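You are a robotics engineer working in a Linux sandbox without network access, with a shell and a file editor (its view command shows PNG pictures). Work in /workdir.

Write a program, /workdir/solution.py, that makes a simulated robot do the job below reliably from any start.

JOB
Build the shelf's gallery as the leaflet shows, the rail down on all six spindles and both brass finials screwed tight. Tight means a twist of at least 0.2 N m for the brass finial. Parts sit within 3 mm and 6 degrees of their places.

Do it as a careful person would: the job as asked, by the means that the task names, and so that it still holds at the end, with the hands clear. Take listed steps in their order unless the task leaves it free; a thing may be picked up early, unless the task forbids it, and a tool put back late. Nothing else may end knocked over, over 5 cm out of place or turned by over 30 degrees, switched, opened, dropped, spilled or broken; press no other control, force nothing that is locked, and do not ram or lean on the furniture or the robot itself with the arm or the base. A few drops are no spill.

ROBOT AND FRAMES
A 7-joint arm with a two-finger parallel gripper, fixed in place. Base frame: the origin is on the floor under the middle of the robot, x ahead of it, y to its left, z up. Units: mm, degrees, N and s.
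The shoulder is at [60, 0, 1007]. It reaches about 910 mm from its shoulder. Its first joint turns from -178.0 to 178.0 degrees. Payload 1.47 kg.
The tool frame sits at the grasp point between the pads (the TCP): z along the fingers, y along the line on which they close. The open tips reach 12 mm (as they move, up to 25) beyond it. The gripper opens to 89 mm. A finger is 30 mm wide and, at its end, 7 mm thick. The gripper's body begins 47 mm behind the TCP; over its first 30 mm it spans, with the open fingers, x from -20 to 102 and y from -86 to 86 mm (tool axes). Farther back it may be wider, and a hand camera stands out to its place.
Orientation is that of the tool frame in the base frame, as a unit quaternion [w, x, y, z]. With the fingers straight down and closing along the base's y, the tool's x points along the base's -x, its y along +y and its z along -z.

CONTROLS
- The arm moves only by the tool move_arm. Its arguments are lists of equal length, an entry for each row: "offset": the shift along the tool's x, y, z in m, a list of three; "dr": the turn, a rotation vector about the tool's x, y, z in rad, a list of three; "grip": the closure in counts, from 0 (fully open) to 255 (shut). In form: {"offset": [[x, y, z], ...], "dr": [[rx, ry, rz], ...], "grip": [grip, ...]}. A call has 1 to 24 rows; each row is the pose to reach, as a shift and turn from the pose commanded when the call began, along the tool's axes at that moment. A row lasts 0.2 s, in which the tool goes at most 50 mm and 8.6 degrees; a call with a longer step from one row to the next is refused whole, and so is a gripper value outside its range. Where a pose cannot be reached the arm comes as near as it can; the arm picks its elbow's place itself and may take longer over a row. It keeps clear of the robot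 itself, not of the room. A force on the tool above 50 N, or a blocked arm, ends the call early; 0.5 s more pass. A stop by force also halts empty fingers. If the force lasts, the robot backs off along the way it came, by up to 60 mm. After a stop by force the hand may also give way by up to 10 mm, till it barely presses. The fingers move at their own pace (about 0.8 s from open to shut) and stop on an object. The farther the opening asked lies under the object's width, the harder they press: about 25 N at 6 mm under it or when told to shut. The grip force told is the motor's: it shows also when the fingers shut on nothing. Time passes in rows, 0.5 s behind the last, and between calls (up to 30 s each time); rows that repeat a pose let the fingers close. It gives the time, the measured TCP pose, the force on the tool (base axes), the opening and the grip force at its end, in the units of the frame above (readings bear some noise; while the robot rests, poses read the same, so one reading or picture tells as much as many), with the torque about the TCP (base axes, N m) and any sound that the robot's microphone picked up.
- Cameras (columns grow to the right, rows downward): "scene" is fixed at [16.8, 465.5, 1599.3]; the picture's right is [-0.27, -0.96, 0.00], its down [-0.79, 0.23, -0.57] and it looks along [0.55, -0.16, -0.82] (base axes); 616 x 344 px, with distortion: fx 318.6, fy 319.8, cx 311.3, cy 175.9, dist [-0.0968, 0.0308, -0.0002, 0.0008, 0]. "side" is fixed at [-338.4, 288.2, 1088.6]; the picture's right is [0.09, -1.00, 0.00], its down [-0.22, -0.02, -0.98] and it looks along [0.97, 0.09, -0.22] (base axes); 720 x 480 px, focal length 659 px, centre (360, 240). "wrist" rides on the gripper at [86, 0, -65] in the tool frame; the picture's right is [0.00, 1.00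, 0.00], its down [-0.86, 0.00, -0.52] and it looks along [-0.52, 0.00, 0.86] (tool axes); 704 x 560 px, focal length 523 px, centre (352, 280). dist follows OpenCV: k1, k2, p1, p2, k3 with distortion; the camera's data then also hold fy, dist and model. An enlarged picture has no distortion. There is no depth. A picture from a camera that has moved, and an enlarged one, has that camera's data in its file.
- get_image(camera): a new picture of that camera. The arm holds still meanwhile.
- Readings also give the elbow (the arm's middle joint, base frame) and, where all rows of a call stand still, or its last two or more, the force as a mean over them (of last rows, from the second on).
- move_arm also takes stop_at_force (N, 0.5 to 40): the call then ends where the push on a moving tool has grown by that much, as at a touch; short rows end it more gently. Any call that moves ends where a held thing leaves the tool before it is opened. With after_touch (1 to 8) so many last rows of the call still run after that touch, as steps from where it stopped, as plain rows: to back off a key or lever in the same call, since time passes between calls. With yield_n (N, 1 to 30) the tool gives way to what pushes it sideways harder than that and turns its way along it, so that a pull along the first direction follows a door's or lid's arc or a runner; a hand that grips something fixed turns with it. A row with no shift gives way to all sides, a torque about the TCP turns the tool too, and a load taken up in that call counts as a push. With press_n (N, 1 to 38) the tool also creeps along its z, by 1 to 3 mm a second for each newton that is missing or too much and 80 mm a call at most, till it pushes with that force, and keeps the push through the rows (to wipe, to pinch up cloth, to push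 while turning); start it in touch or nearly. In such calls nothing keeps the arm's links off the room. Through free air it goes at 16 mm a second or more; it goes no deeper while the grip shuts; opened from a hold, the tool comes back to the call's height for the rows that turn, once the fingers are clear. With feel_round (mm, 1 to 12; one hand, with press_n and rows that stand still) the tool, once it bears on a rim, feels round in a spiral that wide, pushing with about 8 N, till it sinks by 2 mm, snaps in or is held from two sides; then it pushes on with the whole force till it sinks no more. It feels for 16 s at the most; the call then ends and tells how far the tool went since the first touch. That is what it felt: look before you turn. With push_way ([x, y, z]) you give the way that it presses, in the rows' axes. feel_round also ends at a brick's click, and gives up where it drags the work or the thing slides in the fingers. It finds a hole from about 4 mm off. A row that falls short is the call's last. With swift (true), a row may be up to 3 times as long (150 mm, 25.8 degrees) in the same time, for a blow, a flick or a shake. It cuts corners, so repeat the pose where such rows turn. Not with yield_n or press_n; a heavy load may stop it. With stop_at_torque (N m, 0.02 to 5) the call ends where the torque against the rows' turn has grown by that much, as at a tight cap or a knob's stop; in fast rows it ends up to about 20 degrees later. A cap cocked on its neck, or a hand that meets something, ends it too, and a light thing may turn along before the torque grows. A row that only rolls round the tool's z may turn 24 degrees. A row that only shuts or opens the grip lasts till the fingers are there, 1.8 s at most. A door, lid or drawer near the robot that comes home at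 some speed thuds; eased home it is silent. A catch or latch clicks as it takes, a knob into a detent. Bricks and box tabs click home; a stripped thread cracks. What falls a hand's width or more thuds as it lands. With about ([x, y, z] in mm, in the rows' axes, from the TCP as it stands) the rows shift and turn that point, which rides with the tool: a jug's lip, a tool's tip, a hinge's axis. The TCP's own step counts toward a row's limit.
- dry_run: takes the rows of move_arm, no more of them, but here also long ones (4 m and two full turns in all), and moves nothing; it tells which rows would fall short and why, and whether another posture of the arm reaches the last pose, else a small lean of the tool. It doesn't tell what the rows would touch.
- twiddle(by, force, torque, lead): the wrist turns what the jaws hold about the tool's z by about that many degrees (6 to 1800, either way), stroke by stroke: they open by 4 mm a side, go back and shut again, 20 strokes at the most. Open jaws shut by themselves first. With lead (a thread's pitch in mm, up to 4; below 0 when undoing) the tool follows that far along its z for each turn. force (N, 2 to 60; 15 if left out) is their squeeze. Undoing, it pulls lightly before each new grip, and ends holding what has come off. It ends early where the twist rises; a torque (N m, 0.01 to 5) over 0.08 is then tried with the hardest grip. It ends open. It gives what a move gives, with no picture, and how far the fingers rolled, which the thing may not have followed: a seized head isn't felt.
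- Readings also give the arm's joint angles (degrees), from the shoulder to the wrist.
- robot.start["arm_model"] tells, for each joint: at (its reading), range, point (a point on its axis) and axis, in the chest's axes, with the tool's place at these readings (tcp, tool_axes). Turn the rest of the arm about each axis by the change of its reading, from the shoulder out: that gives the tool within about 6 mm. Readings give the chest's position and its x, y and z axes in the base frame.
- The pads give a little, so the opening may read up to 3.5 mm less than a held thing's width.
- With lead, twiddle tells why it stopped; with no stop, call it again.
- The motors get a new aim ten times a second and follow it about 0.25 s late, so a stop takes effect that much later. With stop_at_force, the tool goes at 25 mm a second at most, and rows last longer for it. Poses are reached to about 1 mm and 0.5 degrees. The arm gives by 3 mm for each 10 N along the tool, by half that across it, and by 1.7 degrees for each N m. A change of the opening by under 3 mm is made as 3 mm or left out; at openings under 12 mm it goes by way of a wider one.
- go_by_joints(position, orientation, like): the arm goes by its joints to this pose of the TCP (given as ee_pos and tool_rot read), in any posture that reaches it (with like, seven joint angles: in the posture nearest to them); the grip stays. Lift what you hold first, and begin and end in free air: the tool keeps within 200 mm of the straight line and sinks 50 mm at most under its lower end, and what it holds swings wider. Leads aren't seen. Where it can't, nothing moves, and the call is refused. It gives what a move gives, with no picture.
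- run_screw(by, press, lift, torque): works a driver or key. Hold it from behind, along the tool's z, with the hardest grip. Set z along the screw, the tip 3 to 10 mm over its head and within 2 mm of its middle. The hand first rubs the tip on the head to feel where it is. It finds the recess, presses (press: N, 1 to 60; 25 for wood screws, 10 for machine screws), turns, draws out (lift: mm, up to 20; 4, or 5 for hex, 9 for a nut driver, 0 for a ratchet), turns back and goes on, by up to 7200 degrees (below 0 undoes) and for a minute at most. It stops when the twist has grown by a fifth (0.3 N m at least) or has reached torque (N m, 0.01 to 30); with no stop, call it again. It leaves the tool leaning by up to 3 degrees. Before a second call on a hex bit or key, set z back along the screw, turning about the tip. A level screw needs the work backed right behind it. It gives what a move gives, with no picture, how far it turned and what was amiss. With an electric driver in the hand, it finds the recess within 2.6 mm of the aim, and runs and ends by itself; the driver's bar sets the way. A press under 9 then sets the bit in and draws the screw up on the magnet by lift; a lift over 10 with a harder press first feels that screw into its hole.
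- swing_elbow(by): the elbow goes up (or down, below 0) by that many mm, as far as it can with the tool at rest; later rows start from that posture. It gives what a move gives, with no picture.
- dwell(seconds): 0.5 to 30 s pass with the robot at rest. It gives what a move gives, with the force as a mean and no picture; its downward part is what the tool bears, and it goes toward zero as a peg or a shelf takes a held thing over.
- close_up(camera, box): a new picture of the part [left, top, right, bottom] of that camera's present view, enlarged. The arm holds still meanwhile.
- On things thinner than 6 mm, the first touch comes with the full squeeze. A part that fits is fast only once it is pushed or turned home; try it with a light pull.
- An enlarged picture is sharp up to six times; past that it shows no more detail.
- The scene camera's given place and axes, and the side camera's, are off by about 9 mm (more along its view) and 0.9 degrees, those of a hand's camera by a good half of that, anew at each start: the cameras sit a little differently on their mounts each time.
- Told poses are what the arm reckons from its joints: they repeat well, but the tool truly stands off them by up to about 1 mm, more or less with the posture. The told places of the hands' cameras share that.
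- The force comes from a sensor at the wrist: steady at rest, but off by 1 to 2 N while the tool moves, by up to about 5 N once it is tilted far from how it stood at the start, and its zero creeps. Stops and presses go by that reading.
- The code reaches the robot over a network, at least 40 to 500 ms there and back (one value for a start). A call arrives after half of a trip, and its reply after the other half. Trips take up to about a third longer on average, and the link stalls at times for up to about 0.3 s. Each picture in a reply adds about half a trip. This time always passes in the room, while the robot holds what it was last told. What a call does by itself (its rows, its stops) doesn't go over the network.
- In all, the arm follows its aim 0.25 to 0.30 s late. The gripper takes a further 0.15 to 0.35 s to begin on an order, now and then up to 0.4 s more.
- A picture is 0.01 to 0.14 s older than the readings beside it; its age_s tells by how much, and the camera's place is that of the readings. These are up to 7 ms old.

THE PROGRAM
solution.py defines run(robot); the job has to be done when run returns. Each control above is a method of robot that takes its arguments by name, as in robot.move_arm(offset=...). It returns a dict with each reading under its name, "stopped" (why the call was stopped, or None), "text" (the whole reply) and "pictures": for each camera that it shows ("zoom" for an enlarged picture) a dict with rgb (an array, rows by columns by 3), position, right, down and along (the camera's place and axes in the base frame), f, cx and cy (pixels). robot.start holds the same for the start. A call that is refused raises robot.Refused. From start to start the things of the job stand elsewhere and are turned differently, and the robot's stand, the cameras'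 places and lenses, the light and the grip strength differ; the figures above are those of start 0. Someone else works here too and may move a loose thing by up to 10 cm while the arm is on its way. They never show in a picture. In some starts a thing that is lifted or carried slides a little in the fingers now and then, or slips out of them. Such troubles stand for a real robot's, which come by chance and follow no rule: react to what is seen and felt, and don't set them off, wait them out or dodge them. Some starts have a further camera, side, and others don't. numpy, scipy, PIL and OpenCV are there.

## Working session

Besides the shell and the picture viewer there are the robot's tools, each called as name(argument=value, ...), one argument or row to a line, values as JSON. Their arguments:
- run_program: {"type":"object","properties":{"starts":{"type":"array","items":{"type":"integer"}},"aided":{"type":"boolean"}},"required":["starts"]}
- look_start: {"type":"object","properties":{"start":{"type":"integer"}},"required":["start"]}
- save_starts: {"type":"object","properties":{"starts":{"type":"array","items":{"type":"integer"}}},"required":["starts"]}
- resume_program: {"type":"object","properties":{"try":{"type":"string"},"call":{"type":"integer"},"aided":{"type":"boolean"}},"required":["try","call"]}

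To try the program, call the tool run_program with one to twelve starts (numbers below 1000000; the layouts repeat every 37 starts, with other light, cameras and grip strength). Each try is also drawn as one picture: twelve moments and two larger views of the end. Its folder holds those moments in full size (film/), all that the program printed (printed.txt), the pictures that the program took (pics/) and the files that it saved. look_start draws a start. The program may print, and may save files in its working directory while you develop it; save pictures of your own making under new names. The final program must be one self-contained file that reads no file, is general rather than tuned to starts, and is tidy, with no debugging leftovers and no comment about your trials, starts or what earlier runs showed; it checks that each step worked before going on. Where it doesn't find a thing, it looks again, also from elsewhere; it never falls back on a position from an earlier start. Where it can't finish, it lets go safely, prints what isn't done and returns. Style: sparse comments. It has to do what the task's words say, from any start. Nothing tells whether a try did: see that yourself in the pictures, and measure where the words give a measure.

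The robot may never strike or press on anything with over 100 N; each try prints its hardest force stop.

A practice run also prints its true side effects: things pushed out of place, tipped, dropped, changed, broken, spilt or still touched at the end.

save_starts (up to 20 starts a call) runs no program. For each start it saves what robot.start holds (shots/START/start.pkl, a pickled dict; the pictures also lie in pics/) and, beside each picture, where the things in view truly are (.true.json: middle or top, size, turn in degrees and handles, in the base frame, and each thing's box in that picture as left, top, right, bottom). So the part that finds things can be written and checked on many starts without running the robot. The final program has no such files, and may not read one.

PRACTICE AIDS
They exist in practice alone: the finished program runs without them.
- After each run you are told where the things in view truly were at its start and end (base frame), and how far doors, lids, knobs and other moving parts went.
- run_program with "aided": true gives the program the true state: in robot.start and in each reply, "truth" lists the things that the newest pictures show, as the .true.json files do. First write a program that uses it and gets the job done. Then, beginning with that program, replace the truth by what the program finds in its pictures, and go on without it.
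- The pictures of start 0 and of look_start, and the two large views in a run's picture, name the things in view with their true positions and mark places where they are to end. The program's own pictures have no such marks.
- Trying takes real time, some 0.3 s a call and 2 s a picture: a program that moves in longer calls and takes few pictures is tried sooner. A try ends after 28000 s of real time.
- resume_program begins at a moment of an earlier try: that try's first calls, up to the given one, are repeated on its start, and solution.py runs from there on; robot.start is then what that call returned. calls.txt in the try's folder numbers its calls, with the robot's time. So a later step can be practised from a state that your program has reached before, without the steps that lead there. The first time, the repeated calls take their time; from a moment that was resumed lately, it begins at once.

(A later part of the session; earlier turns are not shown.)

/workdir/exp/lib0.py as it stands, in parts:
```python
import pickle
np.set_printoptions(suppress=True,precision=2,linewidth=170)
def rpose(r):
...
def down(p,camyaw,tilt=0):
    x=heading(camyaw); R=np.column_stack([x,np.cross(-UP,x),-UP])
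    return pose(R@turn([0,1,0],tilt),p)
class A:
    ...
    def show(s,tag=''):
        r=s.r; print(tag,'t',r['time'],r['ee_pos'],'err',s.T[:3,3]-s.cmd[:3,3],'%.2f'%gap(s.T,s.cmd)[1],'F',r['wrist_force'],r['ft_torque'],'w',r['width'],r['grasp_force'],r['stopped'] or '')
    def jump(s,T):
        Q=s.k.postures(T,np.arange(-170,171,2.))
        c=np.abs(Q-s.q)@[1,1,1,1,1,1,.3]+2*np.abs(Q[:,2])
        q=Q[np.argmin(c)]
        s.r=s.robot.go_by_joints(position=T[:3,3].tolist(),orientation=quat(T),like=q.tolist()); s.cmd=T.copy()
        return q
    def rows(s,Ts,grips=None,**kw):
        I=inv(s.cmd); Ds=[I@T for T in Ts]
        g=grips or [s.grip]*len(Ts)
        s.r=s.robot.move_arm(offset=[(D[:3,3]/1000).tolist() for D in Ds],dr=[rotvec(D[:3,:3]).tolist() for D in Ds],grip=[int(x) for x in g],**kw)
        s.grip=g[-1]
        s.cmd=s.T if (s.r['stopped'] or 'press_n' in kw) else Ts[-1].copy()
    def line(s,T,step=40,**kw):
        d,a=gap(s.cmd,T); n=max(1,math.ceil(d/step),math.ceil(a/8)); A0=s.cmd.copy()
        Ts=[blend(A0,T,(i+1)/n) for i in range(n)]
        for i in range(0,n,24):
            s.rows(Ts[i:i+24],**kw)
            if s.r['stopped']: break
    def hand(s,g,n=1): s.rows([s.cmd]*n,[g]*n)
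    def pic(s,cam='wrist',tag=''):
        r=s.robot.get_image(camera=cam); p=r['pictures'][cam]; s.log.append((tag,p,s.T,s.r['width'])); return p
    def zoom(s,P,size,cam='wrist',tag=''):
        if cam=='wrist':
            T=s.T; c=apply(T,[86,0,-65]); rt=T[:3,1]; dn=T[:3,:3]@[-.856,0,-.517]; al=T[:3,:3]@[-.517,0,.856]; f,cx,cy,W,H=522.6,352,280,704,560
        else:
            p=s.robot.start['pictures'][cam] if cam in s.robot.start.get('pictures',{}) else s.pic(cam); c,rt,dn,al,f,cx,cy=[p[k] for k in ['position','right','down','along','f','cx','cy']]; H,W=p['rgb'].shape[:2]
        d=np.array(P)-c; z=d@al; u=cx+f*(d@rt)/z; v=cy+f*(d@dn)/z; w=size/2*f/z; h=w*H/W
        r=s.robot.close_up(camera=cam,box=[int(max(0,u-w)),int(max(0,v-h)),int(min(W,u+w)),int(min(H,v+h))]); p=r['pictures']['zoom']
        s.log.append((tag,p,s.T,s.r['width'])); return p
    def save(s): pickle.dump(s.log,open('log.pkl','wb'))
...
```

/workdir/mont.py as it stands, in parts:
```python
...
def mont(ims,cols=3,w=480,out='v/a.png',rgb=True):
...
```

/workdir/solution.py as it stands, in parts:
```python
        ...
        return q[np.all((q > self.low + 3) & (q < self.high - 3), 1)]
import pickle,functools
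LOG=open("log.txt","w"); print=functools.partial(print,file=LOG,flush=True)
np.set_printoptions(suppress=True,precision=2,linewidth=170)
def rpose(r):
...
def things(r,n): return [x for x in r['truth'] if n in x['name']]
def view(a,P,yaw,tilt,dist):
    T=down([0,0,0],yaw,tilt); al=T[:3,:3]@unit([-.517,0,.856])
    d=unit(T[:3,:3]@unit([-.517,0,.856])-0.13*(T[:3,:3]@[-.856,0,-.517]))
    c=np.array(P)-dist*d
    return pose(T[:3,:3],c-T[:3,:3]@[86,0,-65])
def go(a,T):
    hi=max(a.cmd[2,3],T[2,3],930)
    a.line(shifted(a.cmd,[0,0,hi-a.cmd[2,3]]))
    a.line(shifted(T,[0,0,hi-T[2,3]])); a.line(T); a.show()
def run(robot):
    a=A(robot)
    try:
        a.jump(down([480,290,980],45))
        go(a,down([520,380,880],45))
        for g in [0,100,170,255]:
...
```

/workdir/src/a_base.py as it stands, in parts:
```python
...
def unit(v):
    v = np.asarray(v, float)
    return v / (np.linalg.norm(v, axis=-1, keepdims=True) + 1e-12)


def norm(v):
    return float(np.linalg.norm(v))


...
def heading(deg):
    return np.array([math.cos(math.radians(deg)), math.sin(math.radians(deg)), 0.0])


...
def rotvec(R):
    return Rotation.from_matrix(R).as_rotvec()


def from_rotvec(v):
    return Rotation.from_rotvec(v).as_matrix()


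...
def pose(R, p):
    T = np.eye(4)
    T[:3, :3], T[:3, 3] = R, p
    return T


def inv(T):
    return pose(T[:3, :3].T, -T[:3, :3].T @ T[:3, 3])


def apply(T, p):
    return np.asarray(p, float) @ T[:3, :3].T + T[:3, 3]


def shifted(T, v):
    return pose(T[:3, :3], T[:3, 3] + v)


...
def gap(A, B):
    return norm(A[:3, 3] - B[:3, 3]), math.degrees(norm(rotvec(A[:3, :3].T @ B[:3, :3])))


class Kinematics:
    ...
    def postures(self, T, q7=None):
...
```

View /workdir/v/a.png

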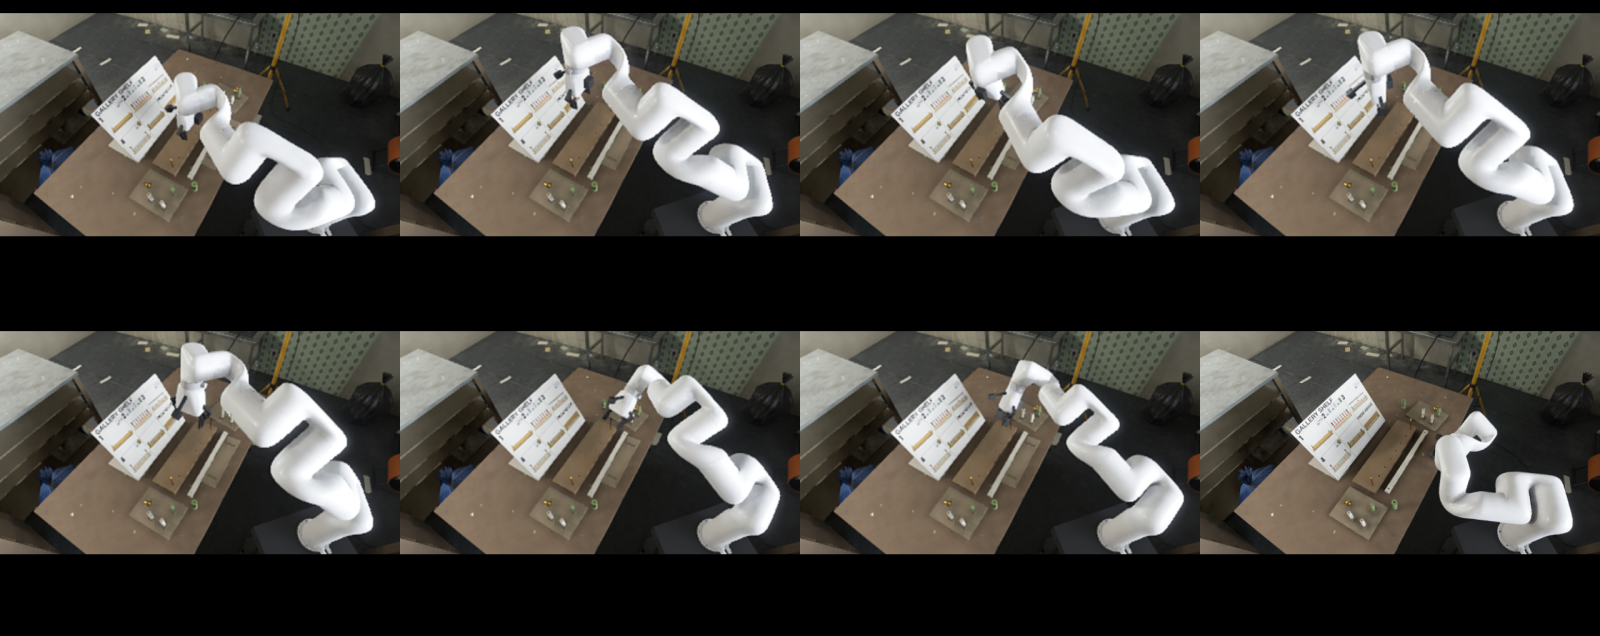

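```bash
cd /workdir; python3 - <<'E'
s=open('exp/lib0.py').read()
s=s.replace("""        c=np.abs(Q-s.q)@[1,1,1,1,1,1,.3]+2*np.abs(Q[:,2])
""","""        if not len(Q): raise ValueError('unreach')
        c=np.abs(Q[:,2])+.3*np.abs(Q[:,4])+.5*np.abs(Q[:,0]-45)
""")
s=s.replace("""    def line(s,T,step=40,**kw):
""","""    def line(s,T,step=40,**kw):
        if not len(s.k.postures(T)): raise ValueError('unreach')
""")
s=s.replace("""        s.cmd=s.T if""","""        if not s.r['stopped'] and 'press_n' not in kw and gap(s.T,Ts[-1])[0]>12: print(s.r['text']); raise RuntimeError('short')
        s.cmd=s.T if""")
s=s.replace("import pickle\n","import pickle,functools\nLOG=open('log.txt','w'); print=functools.partial(print,file=LOG,flush=True)\n")
s+='''
def view(a,P,yaw,tilt,dist):
    T=down([0,0,0],yaw,tilt)
    d=unit(T[:3,:3]@unit([-.517,0,.856])-0.13*(T[:3,:3]@[-.856,0,-.517]))
    c=np.array(P)-dist*d
    return pose(T[:3,:3],c-T[:3,:3]@[86,0,-65])
def go(a,T,hi=930):
    hi=max(a.cmd[2,3],T[2,3],hi)
    if not len(a.k.postures(T)) or not len(a.k.postures(shifted(T,[0,0,hi-T[2,3]]))): print('skip'); return False
    if hi>a.cmd[2,3]+1: a.line(shifted(a.cmd,[0,0,hi-a.cmd[2,3]]))
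    q=a.jump(shifted(T,[0,0,hi-T[2,3]])); print(q,a.q,a.r['time'])
    if hi>T[2,3]+1: a.line(T)
    return True
'''
open('exp/lib0.py','w').write(s)
E
cat > exp/e2.py <<'E'
def run(robot):
    a=A(robot)
    try:
        go(a,down([400,300,1000],45))
        go(a,down([300,330,900],5))
        for g in [0,170]:
            a.hand(g,2); a.zoom(a.T[:3,3]+[0,0,50],300,'side',tag='hand')
        go(a,down([300,330,900],95)); a.zoom(a.T[:3,3]+[0,30,50],300,'side',tag='hand');a.zoom(a.T[:3,3]+[0,0,150],600,'side',tag='hand')
        go(a,down([520,380,880],45))
        for g in [0,100,170,255]:
            a.hand(g,2); w=a.r['width']
            a.pic(tag='fing')
            for sg in ([-1,1] if g<170 else [0]):
                a.zoom(apply(a.T,[0,sg*(w/2),12]),70,tag='fing')
        a.hand(0,2)
        C=np.array([555,361,768])
        for yaw,tilt,dist in [(45,0,330),(0,0,330),(-45,10,330),(90,0,330),(135,10,330),(45,40,330),(45,20,300),(-50,-25,330),(140,-25,330),(-50,40,330),(140,40,330)]:
            if go(a,view(a,C,yaw,tilt,dist)): a.pic(tag='shelf')
        for P,sz,tag,vs in [([318,509,790],100,'sp',[(45,0),(0,-20),(140,-20)]),([310,421,768],90,'post',[(0,-25),(-60,-20),(100,-15)]),([374,607,761],55,'fin',[(60,30),(60,0),(120,0),(0,0)]),([427,490,810],110,'rod',[(-10,-20),(140,-20)]),([372,420,750],70,'rail',[(45,20),(100,0)])]:
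            for yaw,tilt in vs:
                if go(a,view(a,P,yaw,tilt,260)): a.zoom(P,sz,tag=tag)
        for r in [650,700,720,730]:
            T=down([60+r*.9,r*.436,850],26); a.line(down([500,200,900],26))
            D=inv(a.cmd)@T
            print(r,len(a.k.postures(T)),robot.dry_run(offset=[(D[:3,3]/1000).tolist()],dr=[rotvec(D[:3,:3]).tolist()],grip=[0]))
    finally:
        a.save()
E
cat src/a_base.py exp/lib0.py exp/e2.py > solution.py
```

```text
(no output)
```

run_program(
  starts=[0],
  aided=true,
)

```text
start 0: the program crashed; ended at 93 s after 85 calls; force stops 0; side effects: none; picture: runs/007_start0/film.png
truly, at the start (base frame, mm): pine shelf board middle [580.0, 386.0, 791.0], turned -45.0 degrees; white gallery spindle middle [268.0, 559.0, 787.0], turned -45.0 degrees; green gallery spindle middle [318.0, 509.0, 787.0], turned -45.0 degrees; white gallery spindle middle [311.0, 601.0, 787.0], turned -45.0 degrees; gallery post middle [310.0, 421.0, 768.0], turned 59.0 degrees; white gallery spindle middle [706.0, 105.0, 787.0], turned -55.0 degrees; green gallery spindle middle [746.0, 48.0, 787.0], turned -55.0 degrees; white gallery spindle middle [755.0, 139.0, 787.0], turned -55.0 degrees; gallery post middle [872.0, 215.0, 768.0], turned -155.0 degrees; gallery rail middle [506.0, 295.0, 746.0], turned -43.0 degrees; brass finial middle [374.0, 607.0, 761.0], turned -121.0 degrees; brass finial middle [792.0, 47.0, 761.0], turned 118.0 degrees; rail board middle [496.0, 235.0, 748.0], turned -45.0 degrees; baluster board middle [771.0, 108.0, 749.0], turned -55.0 degrees
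truly, at the end (base frame, mm): pine shelf board middle [580.0, 386.0, 791.0], turned -45.0 degrees; white gallery spindle middle [268.0, 559.0, 787.0], turned -45.0 degrees; green gallery spindle middle [318.0, 509.0, 787.0], turned -45.0 degrees; white gallery spindle middle [311.0, 601.0, 787.0], turned -45.0 degrees; gallery post middle [310.0, 421.0, 768.0], turned 59.0 degrees; white gallery spindle middle [706.0, 105.0, 787.0], turned -55.0 degrees; green gallery spindle middle [746.0, 48.0, 787.0], turned -55.0 degrees; white gallery spindle middle [755.0, 139.0, 787.0], turned -55.0 degrees; gallery post middle [872.0, 215.0, 768.0], turned -155.0 degrees; gallery rail middle [506.0, 295.0, 746.0], turned -43.0 degrees; brass finial middle [374.0, 607.0, 761.0], turned -121.0 degrees; brass finial middle [792.0, 47.0, 761.0], turned 118.0 degrees; spindle board middle [332.0, 573.0, 749.0], turned -45.0 degrees; shelf leaflet middle [717.0, 560.0, 873.0], turned -45.0 degrees; rail board middle [496.0, 235.0, 748.0], turned -45.0 degrees
Traceback (most recent call last):
  File "solution.py", line 245, in run
    if go(a,view(a,P,yaw,tilt,260)): a.zoom(P,sz,tag=tag)
       ~~^^^^^^^^^^^^^^^^^^^^^^^^^^
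  File "solution.py", line 221, in go
    if hi>a.cmd[2,3]+1: a.line(shifted(a.cmd,[0,0,hi-a.cmd[2,3]]))
                        ~~~~~~^^^^^^^^^^^^^^^^^^^^^^^^^^^^^^^^^^^^
  File "solution.py", line 193, in line
    if not len(s.k.postures(T)): raise ValueError('unreach')
                                 ^^^^^^^^^^^^^^^^^^^^^^^^^^^
ValueError: unreach
```

```bash
cd /workdir; d=$(ls -d runs/* | tail -1); cut -c1-420 $d/log.txt; python3 -c "
import pickle;from mont import *
L=pickle.load(open('$d/log.pkl','rb'))
mont([l[1]['rgb'] for l in L if l[0]=='hand'],2,720)
for l in L:
    if l[0]=='hand': print(l[1]['f'],l[1]['cx'],l[1]['cy'],l[2][:3,3],l[3])
"
```

```text
[ 34.54  -4.23   6.68 116.12   0.53  68.08  -4.  ] [ 32.2  -4.4   9.  116.3   0.7  68.   -4.5] 4.3
[ 48.84 -12.96   4.71 125.03   1.14  67.88  48.  ] [ 46.7 -13.1   6.7 125.2   1.6  67.7  47.6] 6.1
[ 47.51  -9.25   6.25 133.24   1.21  55.97 -42.  ] [ 51.2  -9.2   2.7 133.3   0.6  56.  -41.7] 14.0
[41.05 26.24 -1.88 87.94  0.91 65.84 -6.  ] [40.1 26.5 -0.7 87.4  0.5 66.4 -5.5] 17.7
[36.27 43.03  0.98 48.75 -0.67 88.22 -8.  ] [36.8 43.3 -0.1 48.4  0.1 88.6 -8.2] 32.0
[33.07 39.9   1.14 54.   -0.74 86.11 34.  ] [32.7 39.8  1.8 54.2 -1.1 86.  34.1] 33.8
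[40.61 27.31 -1.72 74.01 -9.37 77.81 86.  ] [42.  27.4 -3.7 74.  -8.4 77.8 85.6] 36.7
[ 38.42  36.76   1.85  58.4   -1.11  84.85 -50.  ] [ 36.9  36.5   4.5  58.9  -2.7  84.5 -49.4] 40.3
[  33.82   30.39   -1.56   68.61   10.62   83.32 -104.  ] [  32.6   30.3    0.3   68.9    9.6   83.1 -103.6] 44.0
[ 34.69 -16.62  -0.17 143.64  26.69  15.   -34.  ] [ 33.9 -16.7   0.7 143.8  26.8  14.8 -33.8] 46.5
[ 33.85   6.37   0.7  113.9    5.41  40.17 -14.  ] [ 32.6   6.4   1.9 113.8   5.6  40.3 -14.1] 48.9
[16.1  48.57 -3.83 45.5  25.26 97.23 64.  ] [16.2 48.4 -4.1 45.9 25.5 97.  63.8] 52.4
[ 60.7   27.11  -2.6   83.52 -24.46  74.68 -74.  ] [ 59.1  27.   -0.6  83.6 -25.2  74.9 -73.7] 56.9
[ 63.21  40.52  -3.64  63.4  -34.78  91.64 114.  ] [ 64.2  40.6  -5.3  63.4 -33.8  91.3 113.6] 62.4
skip
[61.16 22.96  1.77 84.63 -0.72 72.43 18.  ] [60.4 22.9  2.6 84.8 -0.8 72.3 17.9] 65.2
[49.83 41.96  1.06 57.18 14.67 93.7  50.  ] [49.5 41.9  1.8 57.3 14.1 93.6 50.4] 67.8
[ 75.88  32.86   2.04  75.22 -18.92  82.02 -58.  ] [ 74.4  32.6   4.3  75.7 -20.2  81.9 -57.4] 71.8
[44.77 29.89 -1.77 79.42 17.66 89.57 40.  ] [44.6 29.6 -1.7 79.8 17.6 89.4 40.3] 74.6
[ 47.61  -2.84  -4.54 128.92  24.75  51.91  88.  ] [ 48.9  -2.9  -5.7 129.   24.6  51.8  88.2] 78.2
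[ 65.72  25.21   1.77  88.01  -8.91  79.65 -30.  ] [ 62.8  25.4   5.5  87.8 -10.5  80.1 -29.1] 83.2
[ 61.21  13.37   1.77 118.95  -5.95  17.81   8.  ] [ 62.   13.3   1.  119.   -5.6  17.9   7.8] 85.4
skip
[ 63.85  54.95   0.23  39.81  -0.19  85.24 -56.  ] [ 63.6  54.6   0.9  40.3  -0.6  84.9 -55.8] 89.6
[60.23 54.05  2.66 41.43 -2.16 84.55 62.  ] [60.7 53.7  1.5 42.  -1.3 84.2 61.7] 92.9
skip
1566.9 317.2 256.6 [299.9 330.  899.9] 88.8
1566.9 317.2 256.6 [299.9 330.1 899.9] 29.5
1574.7 387.5 257.9 [299.8 329.5 900.2] 29.5
758.4 338.1 276.0 [299.8 329.5 900.2] 29.5
```

View /workdir/v/a.png

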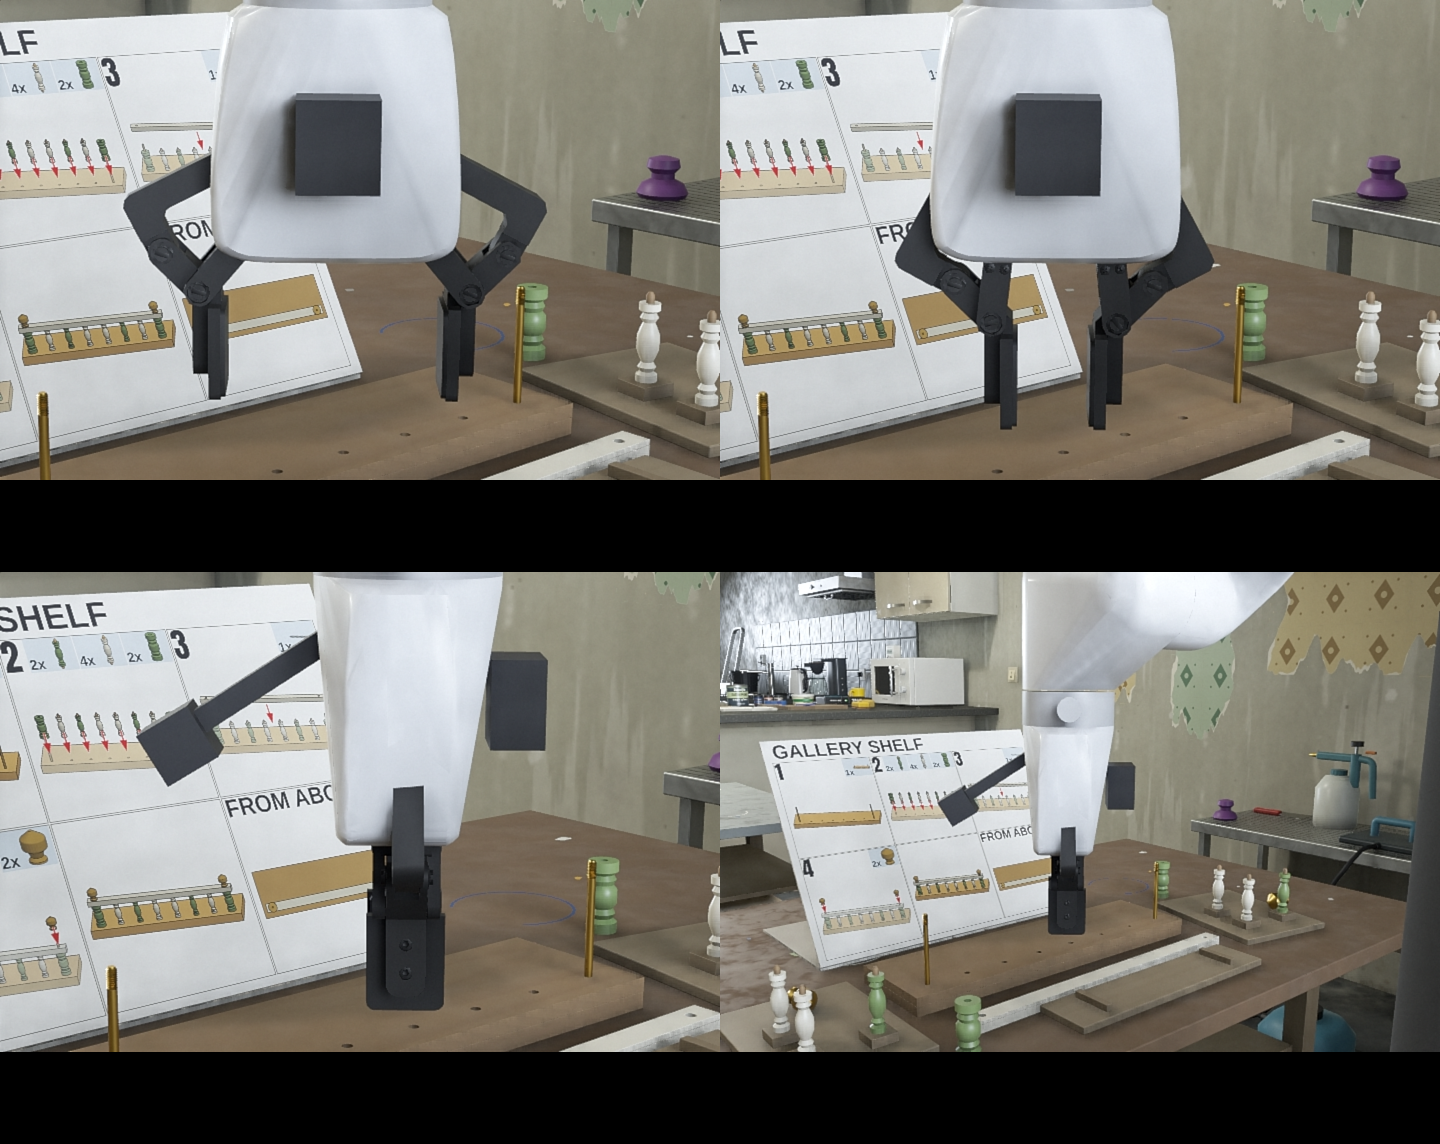

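```bash
cd /workdir; d=runs/007_start0; python3 -c "
import pickle;from mont import *
L=pickle.load(open('$d/log.pkl','rb'))
print([l[0] for l in L])
F=[l for l in L if l[0]=='fing']
mont([F[i][1]['rgb'] for i in [1,2,7,9]]+[l[1]['rgb'] for l in L if l[0] in('sp','post','fin')][:8],4,440)
"
```

```text
['hand', 'hand', 'hand', 'hand', 'fing', 'fing', 'fing', 'fing', 'fing', 'fing', 'fing', 'fing', 'fing', 'fing', 'shelf', 'shelf', 'shelf', 'shelf', 'shelf', 'shelf', 'shelf', 'shelf', 'shelf', 'shelf', 'sp', 'sp', 'sp', 'post', 'post', 'post', 'fin', 'fin', 'fin']
```

View /workdir/v/a.png

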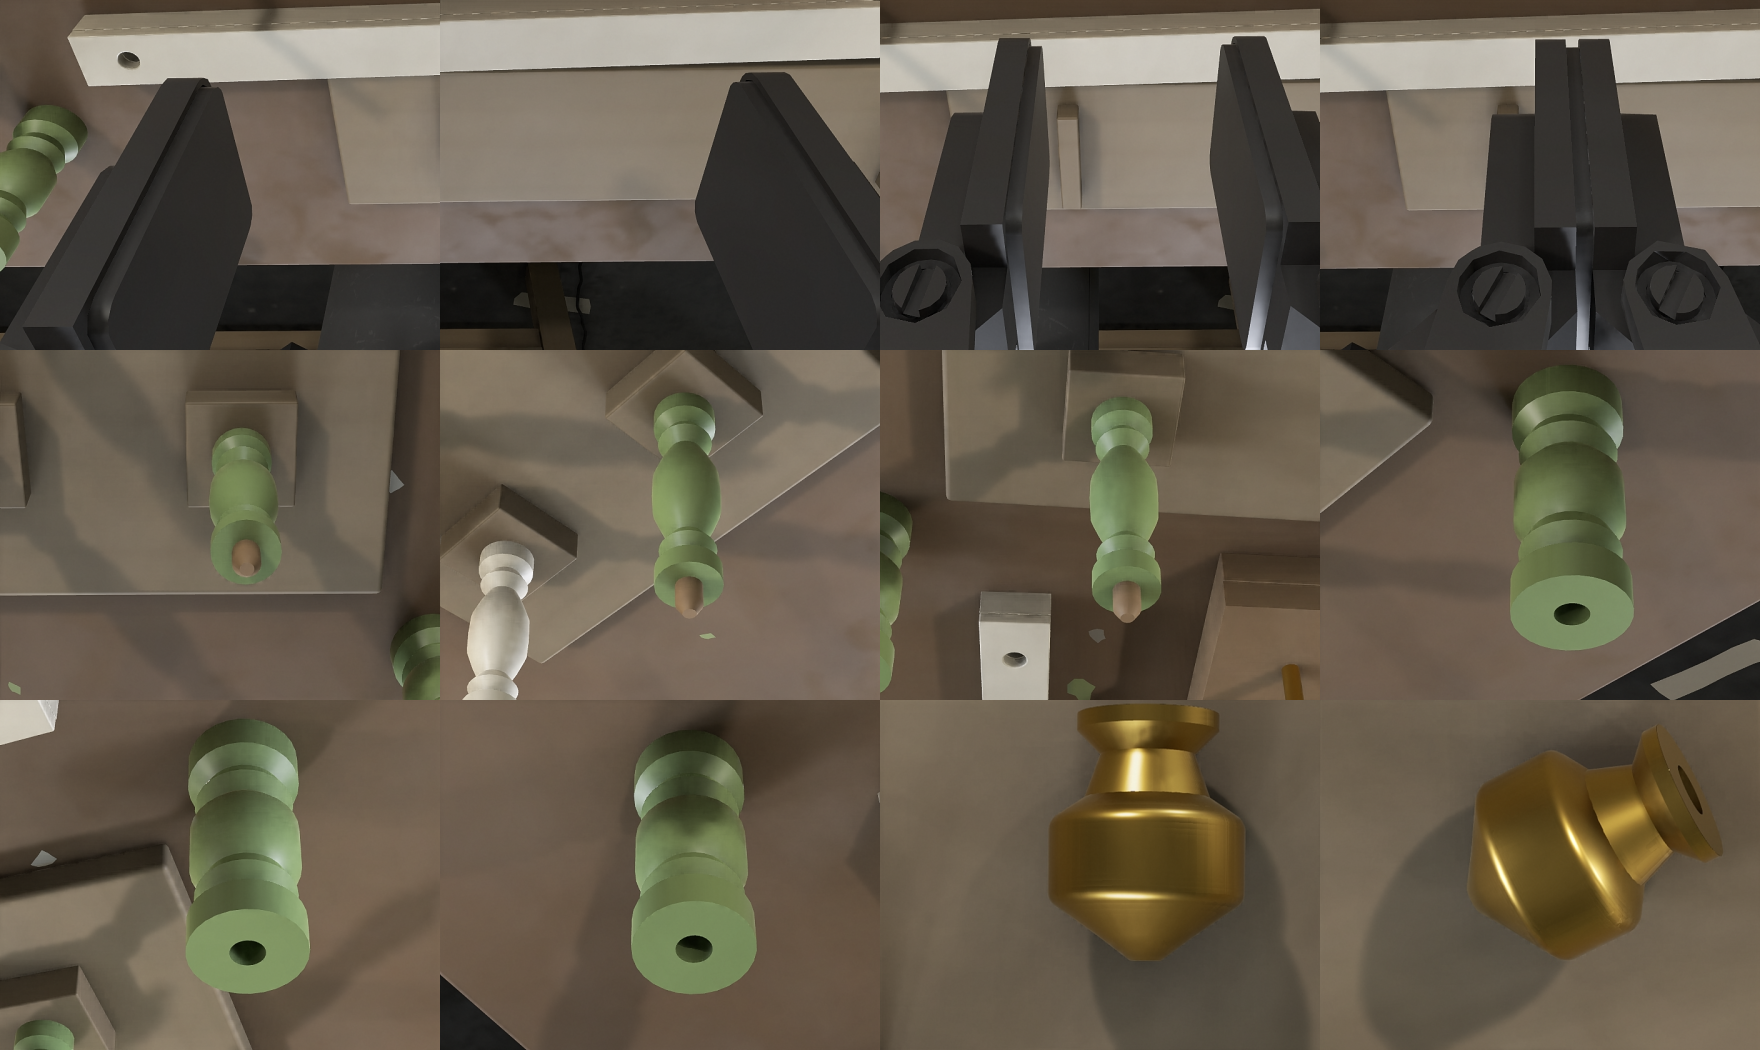

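```bash
cd /workdir; cat > exp/ba.py <<'E'
exec(open('src/a_base.py').read())
import pickle,sys
np.set_printoptions(suppress=True,precision=3,linewidth=170)
L=pickle.load(open('runs/007_start0/log.pkl','rb'))
def told(p):
    R=np.column_stack([p['right'],p['down'],p['along']]); U,_,V=np.linalg.svd(R); return pose(U@V,p['position'])
def proj(p,C,P):
    c=apply(inv(C),P); return c[...,:2]/c[...,2:]*p['f']+[p['cx'],p['cy']]
print(np.mean([inv(l[2])@told(l[1]) for l in L if l[0]!='hand'],0).round(4).tolist())
obs=[]
def holes(x): return np.array([x[0],x[1],x[2]])+np.outer((np.arange(6)-2.5)*x[4],heading(x[3]))
x0=[552,358,764,-45,52]
for l in L:
    if l[0]!='shelf': continue
    p=l[1]; g=p['rgb'][:,:,0].astype(np.float32); bg=cv2.medianBlur(p['rgb'][:,:,0].copy(),31).astype(np.float32)
    m=((g/(bg+1)<0.7)&(bg>70)).astype(np.uint8)
    n,lab,st,ce=cv2.connectedComponentsWithStats(m)
    ce=[c for c,s in zip(ce,st) if 25<s[4]<200 and s[4]>0.6*s[2]*s[3]]
    for i,u in enumerate(proj(p,told(p),holes(x0))):
        d=np.linalg.norm(np.array(ce)-u,axis=1)
        if d.min()<25: obs.append((p,i,ce[d.argmin()]))
print(len(obs))
def res(x):
    M=pose(from_rotvec(x[5:8]),x[8:11]); H=holes(x)
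    return np.concatenate([proj(p,told(p)@M,H[i])-.5-u for p,i,u in obs])
r=least_squares(res,x0+[0]*6,loss='soft_l1',f_scale=.5); print(r.x,np.degrees(r.x[5:8]),np.std(r.fun)); print(r.fun.reshape(-1,2).T.round(1))
pickle.dump(r.x,open('exp/ba0.pkl','wb'))
E
python3 exp/ba.py
```

```text
[[-0.001, -0.856, -0.517, 86.0033], [1.0, -0.001, -0.0002, 0.0019], [-0.0004, -0.517, 0.856, -64.3353], [0.0, 0.0, 0.0, 1.0]]
55
[555.015 360.219 761.668 -43.998  51.744  -0.005   0.002  -0.002  -5.614   4.228  -1.756] [-0.267  0.136 -0.101] 0.509565367767425
[[-0.3 -0.2 -0.2 -0.  -0.  -0.1  0.2  0.2  0.2  0.4  0.4  0.5 -0.4 -0.2  0.   0.1  0.1  0.2  0.3  0.1  0.2  0.1 -0.1 -0.3 -0.3 -0.5 -0.3 -0.3  0.1  0.3  0.8  0.8  0.8
   0.6 -0.   0.1  0.3  0.3  0.  -0.1  0.1 -0.4 -0.4 -0.5 -0.9 -0.3 -0.1  0.2  0.3  0.1  0.  -0.3 -0.3 -0.4 -0.6]
 [-0.1 -0.   0.   0.  -0.  -0.   0.9  0.9  0.9  0.8  0.7  0.5 -0.3 -0.3 -0.4 -0.4 -0.5  0.2  0.2  0.2  0.1 -0.1 -0.1 -0.2 -0.1 -0.  -0.3 -0.3 -1.7 -1.4 -1.5 -1.4 -1.4
  -1.2  0.2  0.2  0.3  0.3  0.3  0.4  0.4  0.3  0.1 -0.  -0.2 -0.5 -0.7 -0.9 -0.9  0.2  0.4  0.4  0.6  0.7  0.6]]
```

```bash
cd /workdir
cat > exp/e3.py <<'E'
def run(robot):
    a=A(robot)
    S=robot.start['pictures']['side']
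    P=S['position']+heading(5)*560+[0,0,0]
    def present(off,sz,tag,yaw=5):
        go(a,down(P+[0,0,off],yaw),hi=900); a.zoom(P,sz,'side',tag=tag); a.zoom(apply(a.T,[0,0,off]),sz*.9,tag=tag+'w'); a.show(tag)
    try:
        go(a,down([400,400,1000],45))
        a.hand(150)
        for p,top,tag,off,sz in [([318,509],816,'sp',45,130),([310,421],797,'post',45,120)]:
            T=down(p+[top+25-6],45); go(a,T,hi=900); a.show(); a.hand(255,2); a.show('grip'); a.line(shifted(T,[0,0,12]),step=3); a.show('lift')
            present(off,sz,tag,95)
            go(a,shifted(T,[0,0,15]),hi=900); a.line(shifted(T,[0,0,-3]),step=2,stop_at_force=3); a.show('put'); a.hand(150,2)
        T=down([374,607,749+25+3],45); a.hand(130)
        go(a,view(a,[374,607,761],50,31,200),hi=850); a.zoom([374,607,761],50,tag='fin')
        for x in (-200,200,0):
            c=np.array([506,295,753])+x*.9*heading(-43)
            go(a,view(a,c,47,10,200),hi=850); a.zoom(c,90,tag='rail')
        for x in (-182,182):
            c=np.array([555,360,835])+x*heading(-45)
            go(a,view(a,c,45,-5,180),hi=900); a.zoom(c,50,tag='rod')
        c=np.array([555,360,762])+26*heading(-45)
        go(a,view(a,c,45,31,180),hi=900); a.zoom(c,40,tag='rod')
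        a.zoom([426,489,825],130,'side',tag='rod')
    finally:
        a.save()
E
cat src/a_base.py exp/lib0.py exp/e3.py > solution.py
```

```text
(no output)
```

run_program(
  starts=[0],
  aided=true,
)

```text
start 0: the program ran to its end; ended at 65 s after 48 calls; force stops 0; side effects: none; picture: runs/008_start0/film.png
truly, at the start (base frame, mm): pine shelf board middle [580.0, 386.0, 791.0], turned -45.0 degrees; white gallery spindle middle [268.0, 559.0, 787.0], turned -45.0 degrees; green gallery spindle middle [318.0, 509.0, 787.0], turned -45.0 degrees; white gallery spindle middle [311.0, 601.0, 787.0], turned -45.0 degrees; gallery post middle [310.0, 421.0, 768.0], turned 59.0 degrees; white gallery spindle middle [706.0, 105.0, 787.0], turned -55.0 degrees; green gallery spindle middle [746.0, 48.0, 787.0], turned -55.0 degrees; white gallery spindle middle [755.0, 139.0, 787.0], turned -55.0 degrees; gallery post middle [872.0, 215.0, 768.0], turned -155.0 degrees; gallery rail middle [506.0, 295.0, 746.0], turned -43.0 degrees; brass finial middle [374.0, 607.0, 761.0], turned -121.0 degrees; brass finial middle [792.0, 47.0, 761.0], turned 118.0 degrees; rail board middle [496.0, 235.0, 748.0], turned -45.0 degrees; baluster board middle [771.0, 108.0, 749.0], turned -55.0 degrees
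truly, at the end (base frame, mm): pine shelf board middle [580.0, 386.0, 791.0], turned -45.0 degrees; white gallery spindle middle [268.0, 559.0, 787.0], turned -45.0 degrees; green gallery spindle middle [318.0, 510.0, 787.0], turned -59.0 degrees; white gallery spindle middle [311.0, 601.0, 787.0], turned -45.0 degrees; gallery post middle [311.0, 422.0, 768.0], turned 68.0 degrees; white gallery spindle middle [706.0, 105.0, 787.0], turned -55.0 degrees; green gallery spindle middle [746.0, 48.0, 787.0], turned -55.0 degrees; white gallery spindle middle [755.0, 139.0, 787.0], turned -55.0 degrees; gallery post middle [872.0, 215.0, 768.0], turned -155.0 degrees; gallery rail middle [506.0, 295.0, 746.0], turned -43.0 degrees; brass finial middle [372.0, 608.0, 761.0], turned 162.0 degrees; brass finial middle [792.0, 47.0, 761.0], turned 118.0 degrees; rail board middle [496.0, 235.0, 748.0], turned -45.0 degrees; shelf leaflet middle [717.0, 560.0, 873.0], turned -45.0 degrees; baluster board middle [771.0, 108.0, 749.0], turned -55.0 degrees; spindle board middle [332.0, 573.0, 749.0], turned -45.0 degrees
```

```bash
cd /workdir; d=$(ls -d runs/* | tail -1); grep -v '^\[' $d/log.txt | cut -c1-170; python3 -c "
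import pickle;from mont import *
L=pickle.load(open('$d/log.pkl','rb'))
mont([l[1]['rgb'] for l in L],4,440)
print([l[0] for l in L])
"
```

```text
 t 9.2 [317.9, 509.3, 835.4] err [-0.1  0.3  0.4] 0.18 F [-0.3, 0.2, 0.7] [-0.03, -0.05, 0.0] w 36.8 0.1 
grip t 10.8 [317.7, 508.9, 834.9] err [-0.3 -0.1 -0.1] 0.18 F [-0.3, 0.3, 0.5] [-0.05, -0.03, 0.0] w 14.8 25.2 
lift t 12.2 [318.6, 509.1, 846.8] err [ 0.6  0.1 -0.2] 0.18 F [-0.4, -0.2, 0.2] [0.03, -0.06, -0.01] w 14.8 24.9 
sp t 16.3 [218.9, 336.6, 1133.8] err [-0.57 -0.41  0.2 ] 0.27 F [-0.2, 0.1, -0.2] [-0.02, -0.01, 0.0] w 14.5 25.3 
put t 23.5 [318.3, 509.4, 834.3] err [0. 0. 0.] 0.00 F [0.3, 0.1, 0.9] [0.0, 0.05, 0.0] w 14.5 25.3 stopped in row 9: the force on the tool changed by as much as was aske
 t 28.8 [310.2, 420.8, 815.5] err [ 0.2 -0.2 -0.5] 0.29 F [0.1, 0.1, 0.2] [-0.01, 0.01, 0.0] w 36.5 0.1 
grip t 30.4 [309.8, 420.7, 816.3] err [-0.2 -0.3  0.3] 0.29 F [0.2, 0.1, 0.4] [-0.01, 0.02, 0.0] w 21.2 25.0 
lift t 32.1 [309.9, 421.2, 828.1] err [0. 0. 0.] 0.00 F [0.2, 0.0, 0.1] [0.0, 0.02, 0.0] w 0.0 20.4 stopped in row 4: the held thing left the tool; the commanded pose is 
post t 36.0 [219.0, 336.7, 1133.0] err [-0.47 -0.31 -0.6 ] 0.19 F [0.1, 0.0, 0.0] [-0.01, 0.01, 0.0] w 0.0 20.4 
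put t 42.3 [310.2, 421.4, 821.3] err [0. 0. 0.] 0.00 F [0.2, -0.1, 0.9] [-0.02, 0.04, 0.0] w 0.0 20.2 stopped in row 7: the force on the tool changed by as much as was as
['sp', 'spw', 'post', 'postw', 'fin', 'rail', 'rail', 'rail', 'rod', 'rod', 'rod', 'rod']
```

View /workdir/v/a.png

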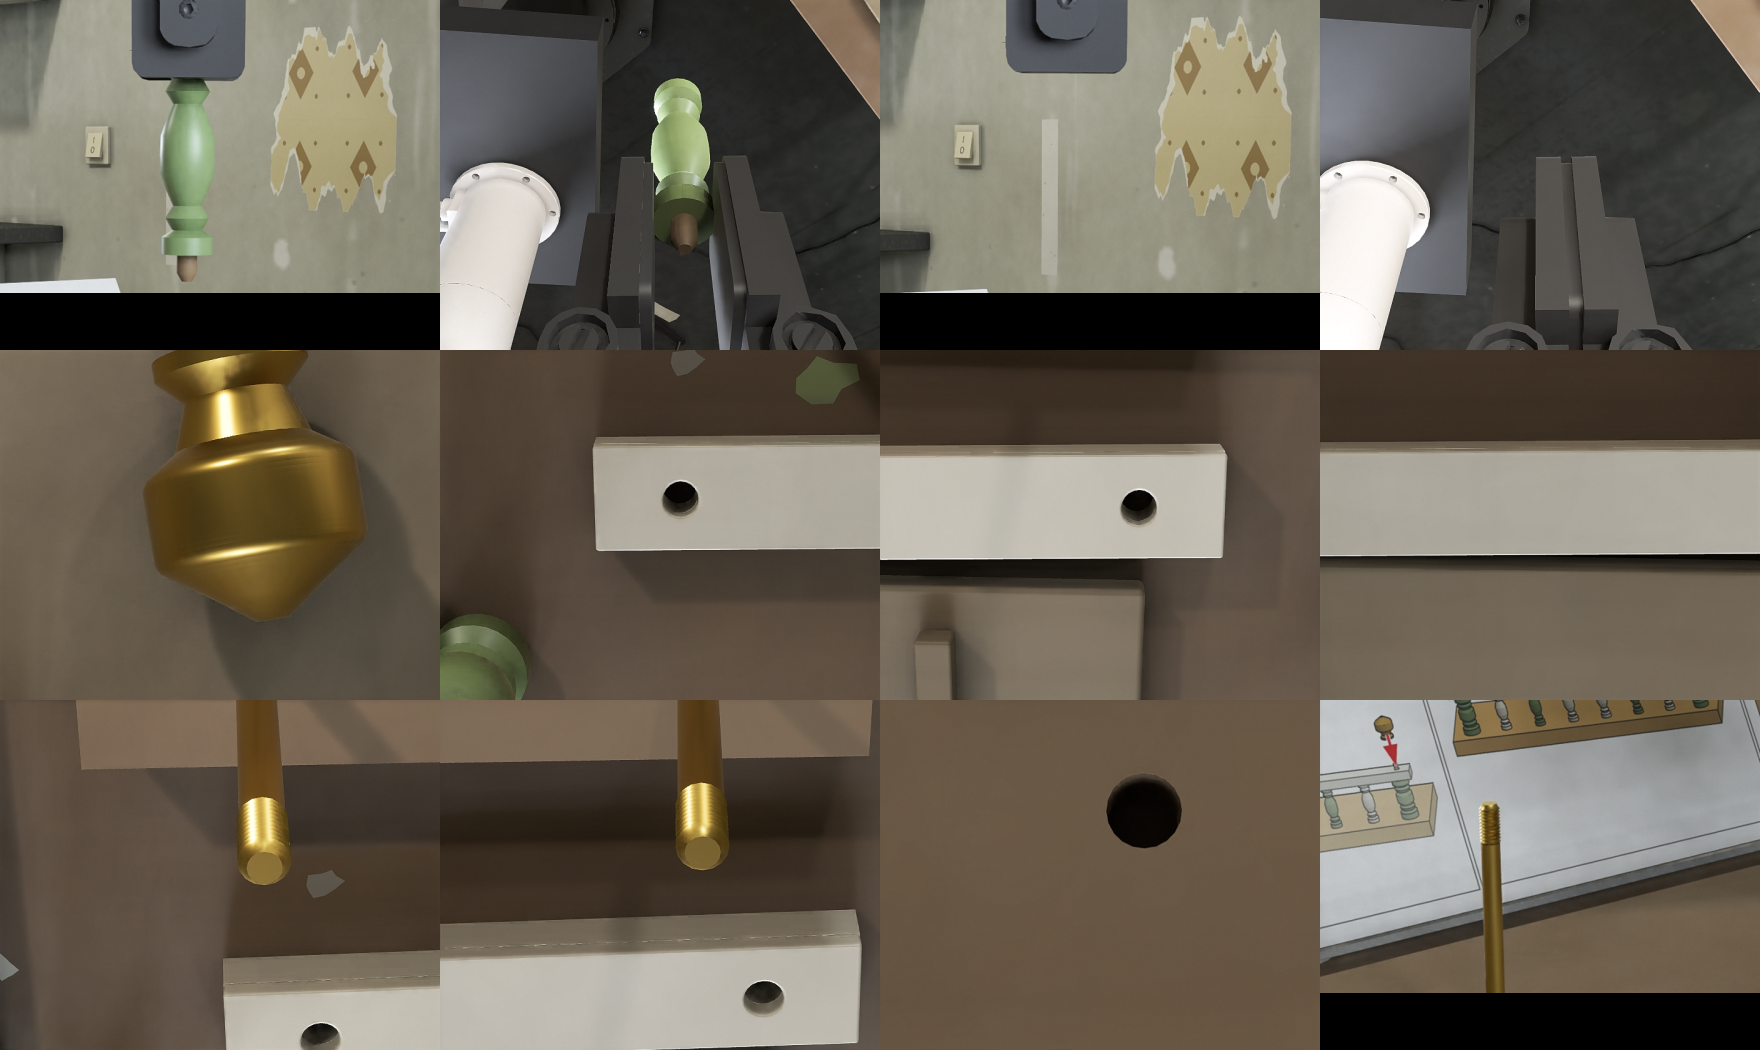

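```bash
cd /workdir; python3 -c "
import pickle,cv2,numpy as np
L=pickle.load(open('runs/008_start0/log.pkl','rb'))
p=L[0][1]; im=p['rgb']; print(p['f'])
a=cv2.resize(im[110:470,250:365],None,fx=3,fy=3,interpolation=cv2.INTER_CUBIC)
L2=pickle.load(open('runs/007_start0/log.pkl','rb'))
f=[l for l in L2 if l[0]=='fin'][0][1]['rgb']
b=cv2.resize(f[0:450,250:600],None,fx=2,fy=2,interpolation=cv2.INTER_CUBIC)
z=cv2.imread('runs/003_start0/pics/008_zoom.png')[180:400,570:680,::-1]
z=cv2.resize(z,None,fx=4,fy=4,interpolation=cv2.INTER_CUBIC)
r=cv2.resize(L[-1][1]['rgb'][150:260,250:310],None,fx=5,fy=5,interpolation=cv2.INTER_CUBIC)
H=1080
g=np.hstack([np.pad(x,((0,H-x.shape[0]),(0,0),(0,0))) for x in [a,b,z,r]])
cv2.imwrite('v/a.png',g[:,:,::-1])
"
```

```text
3024.0
```

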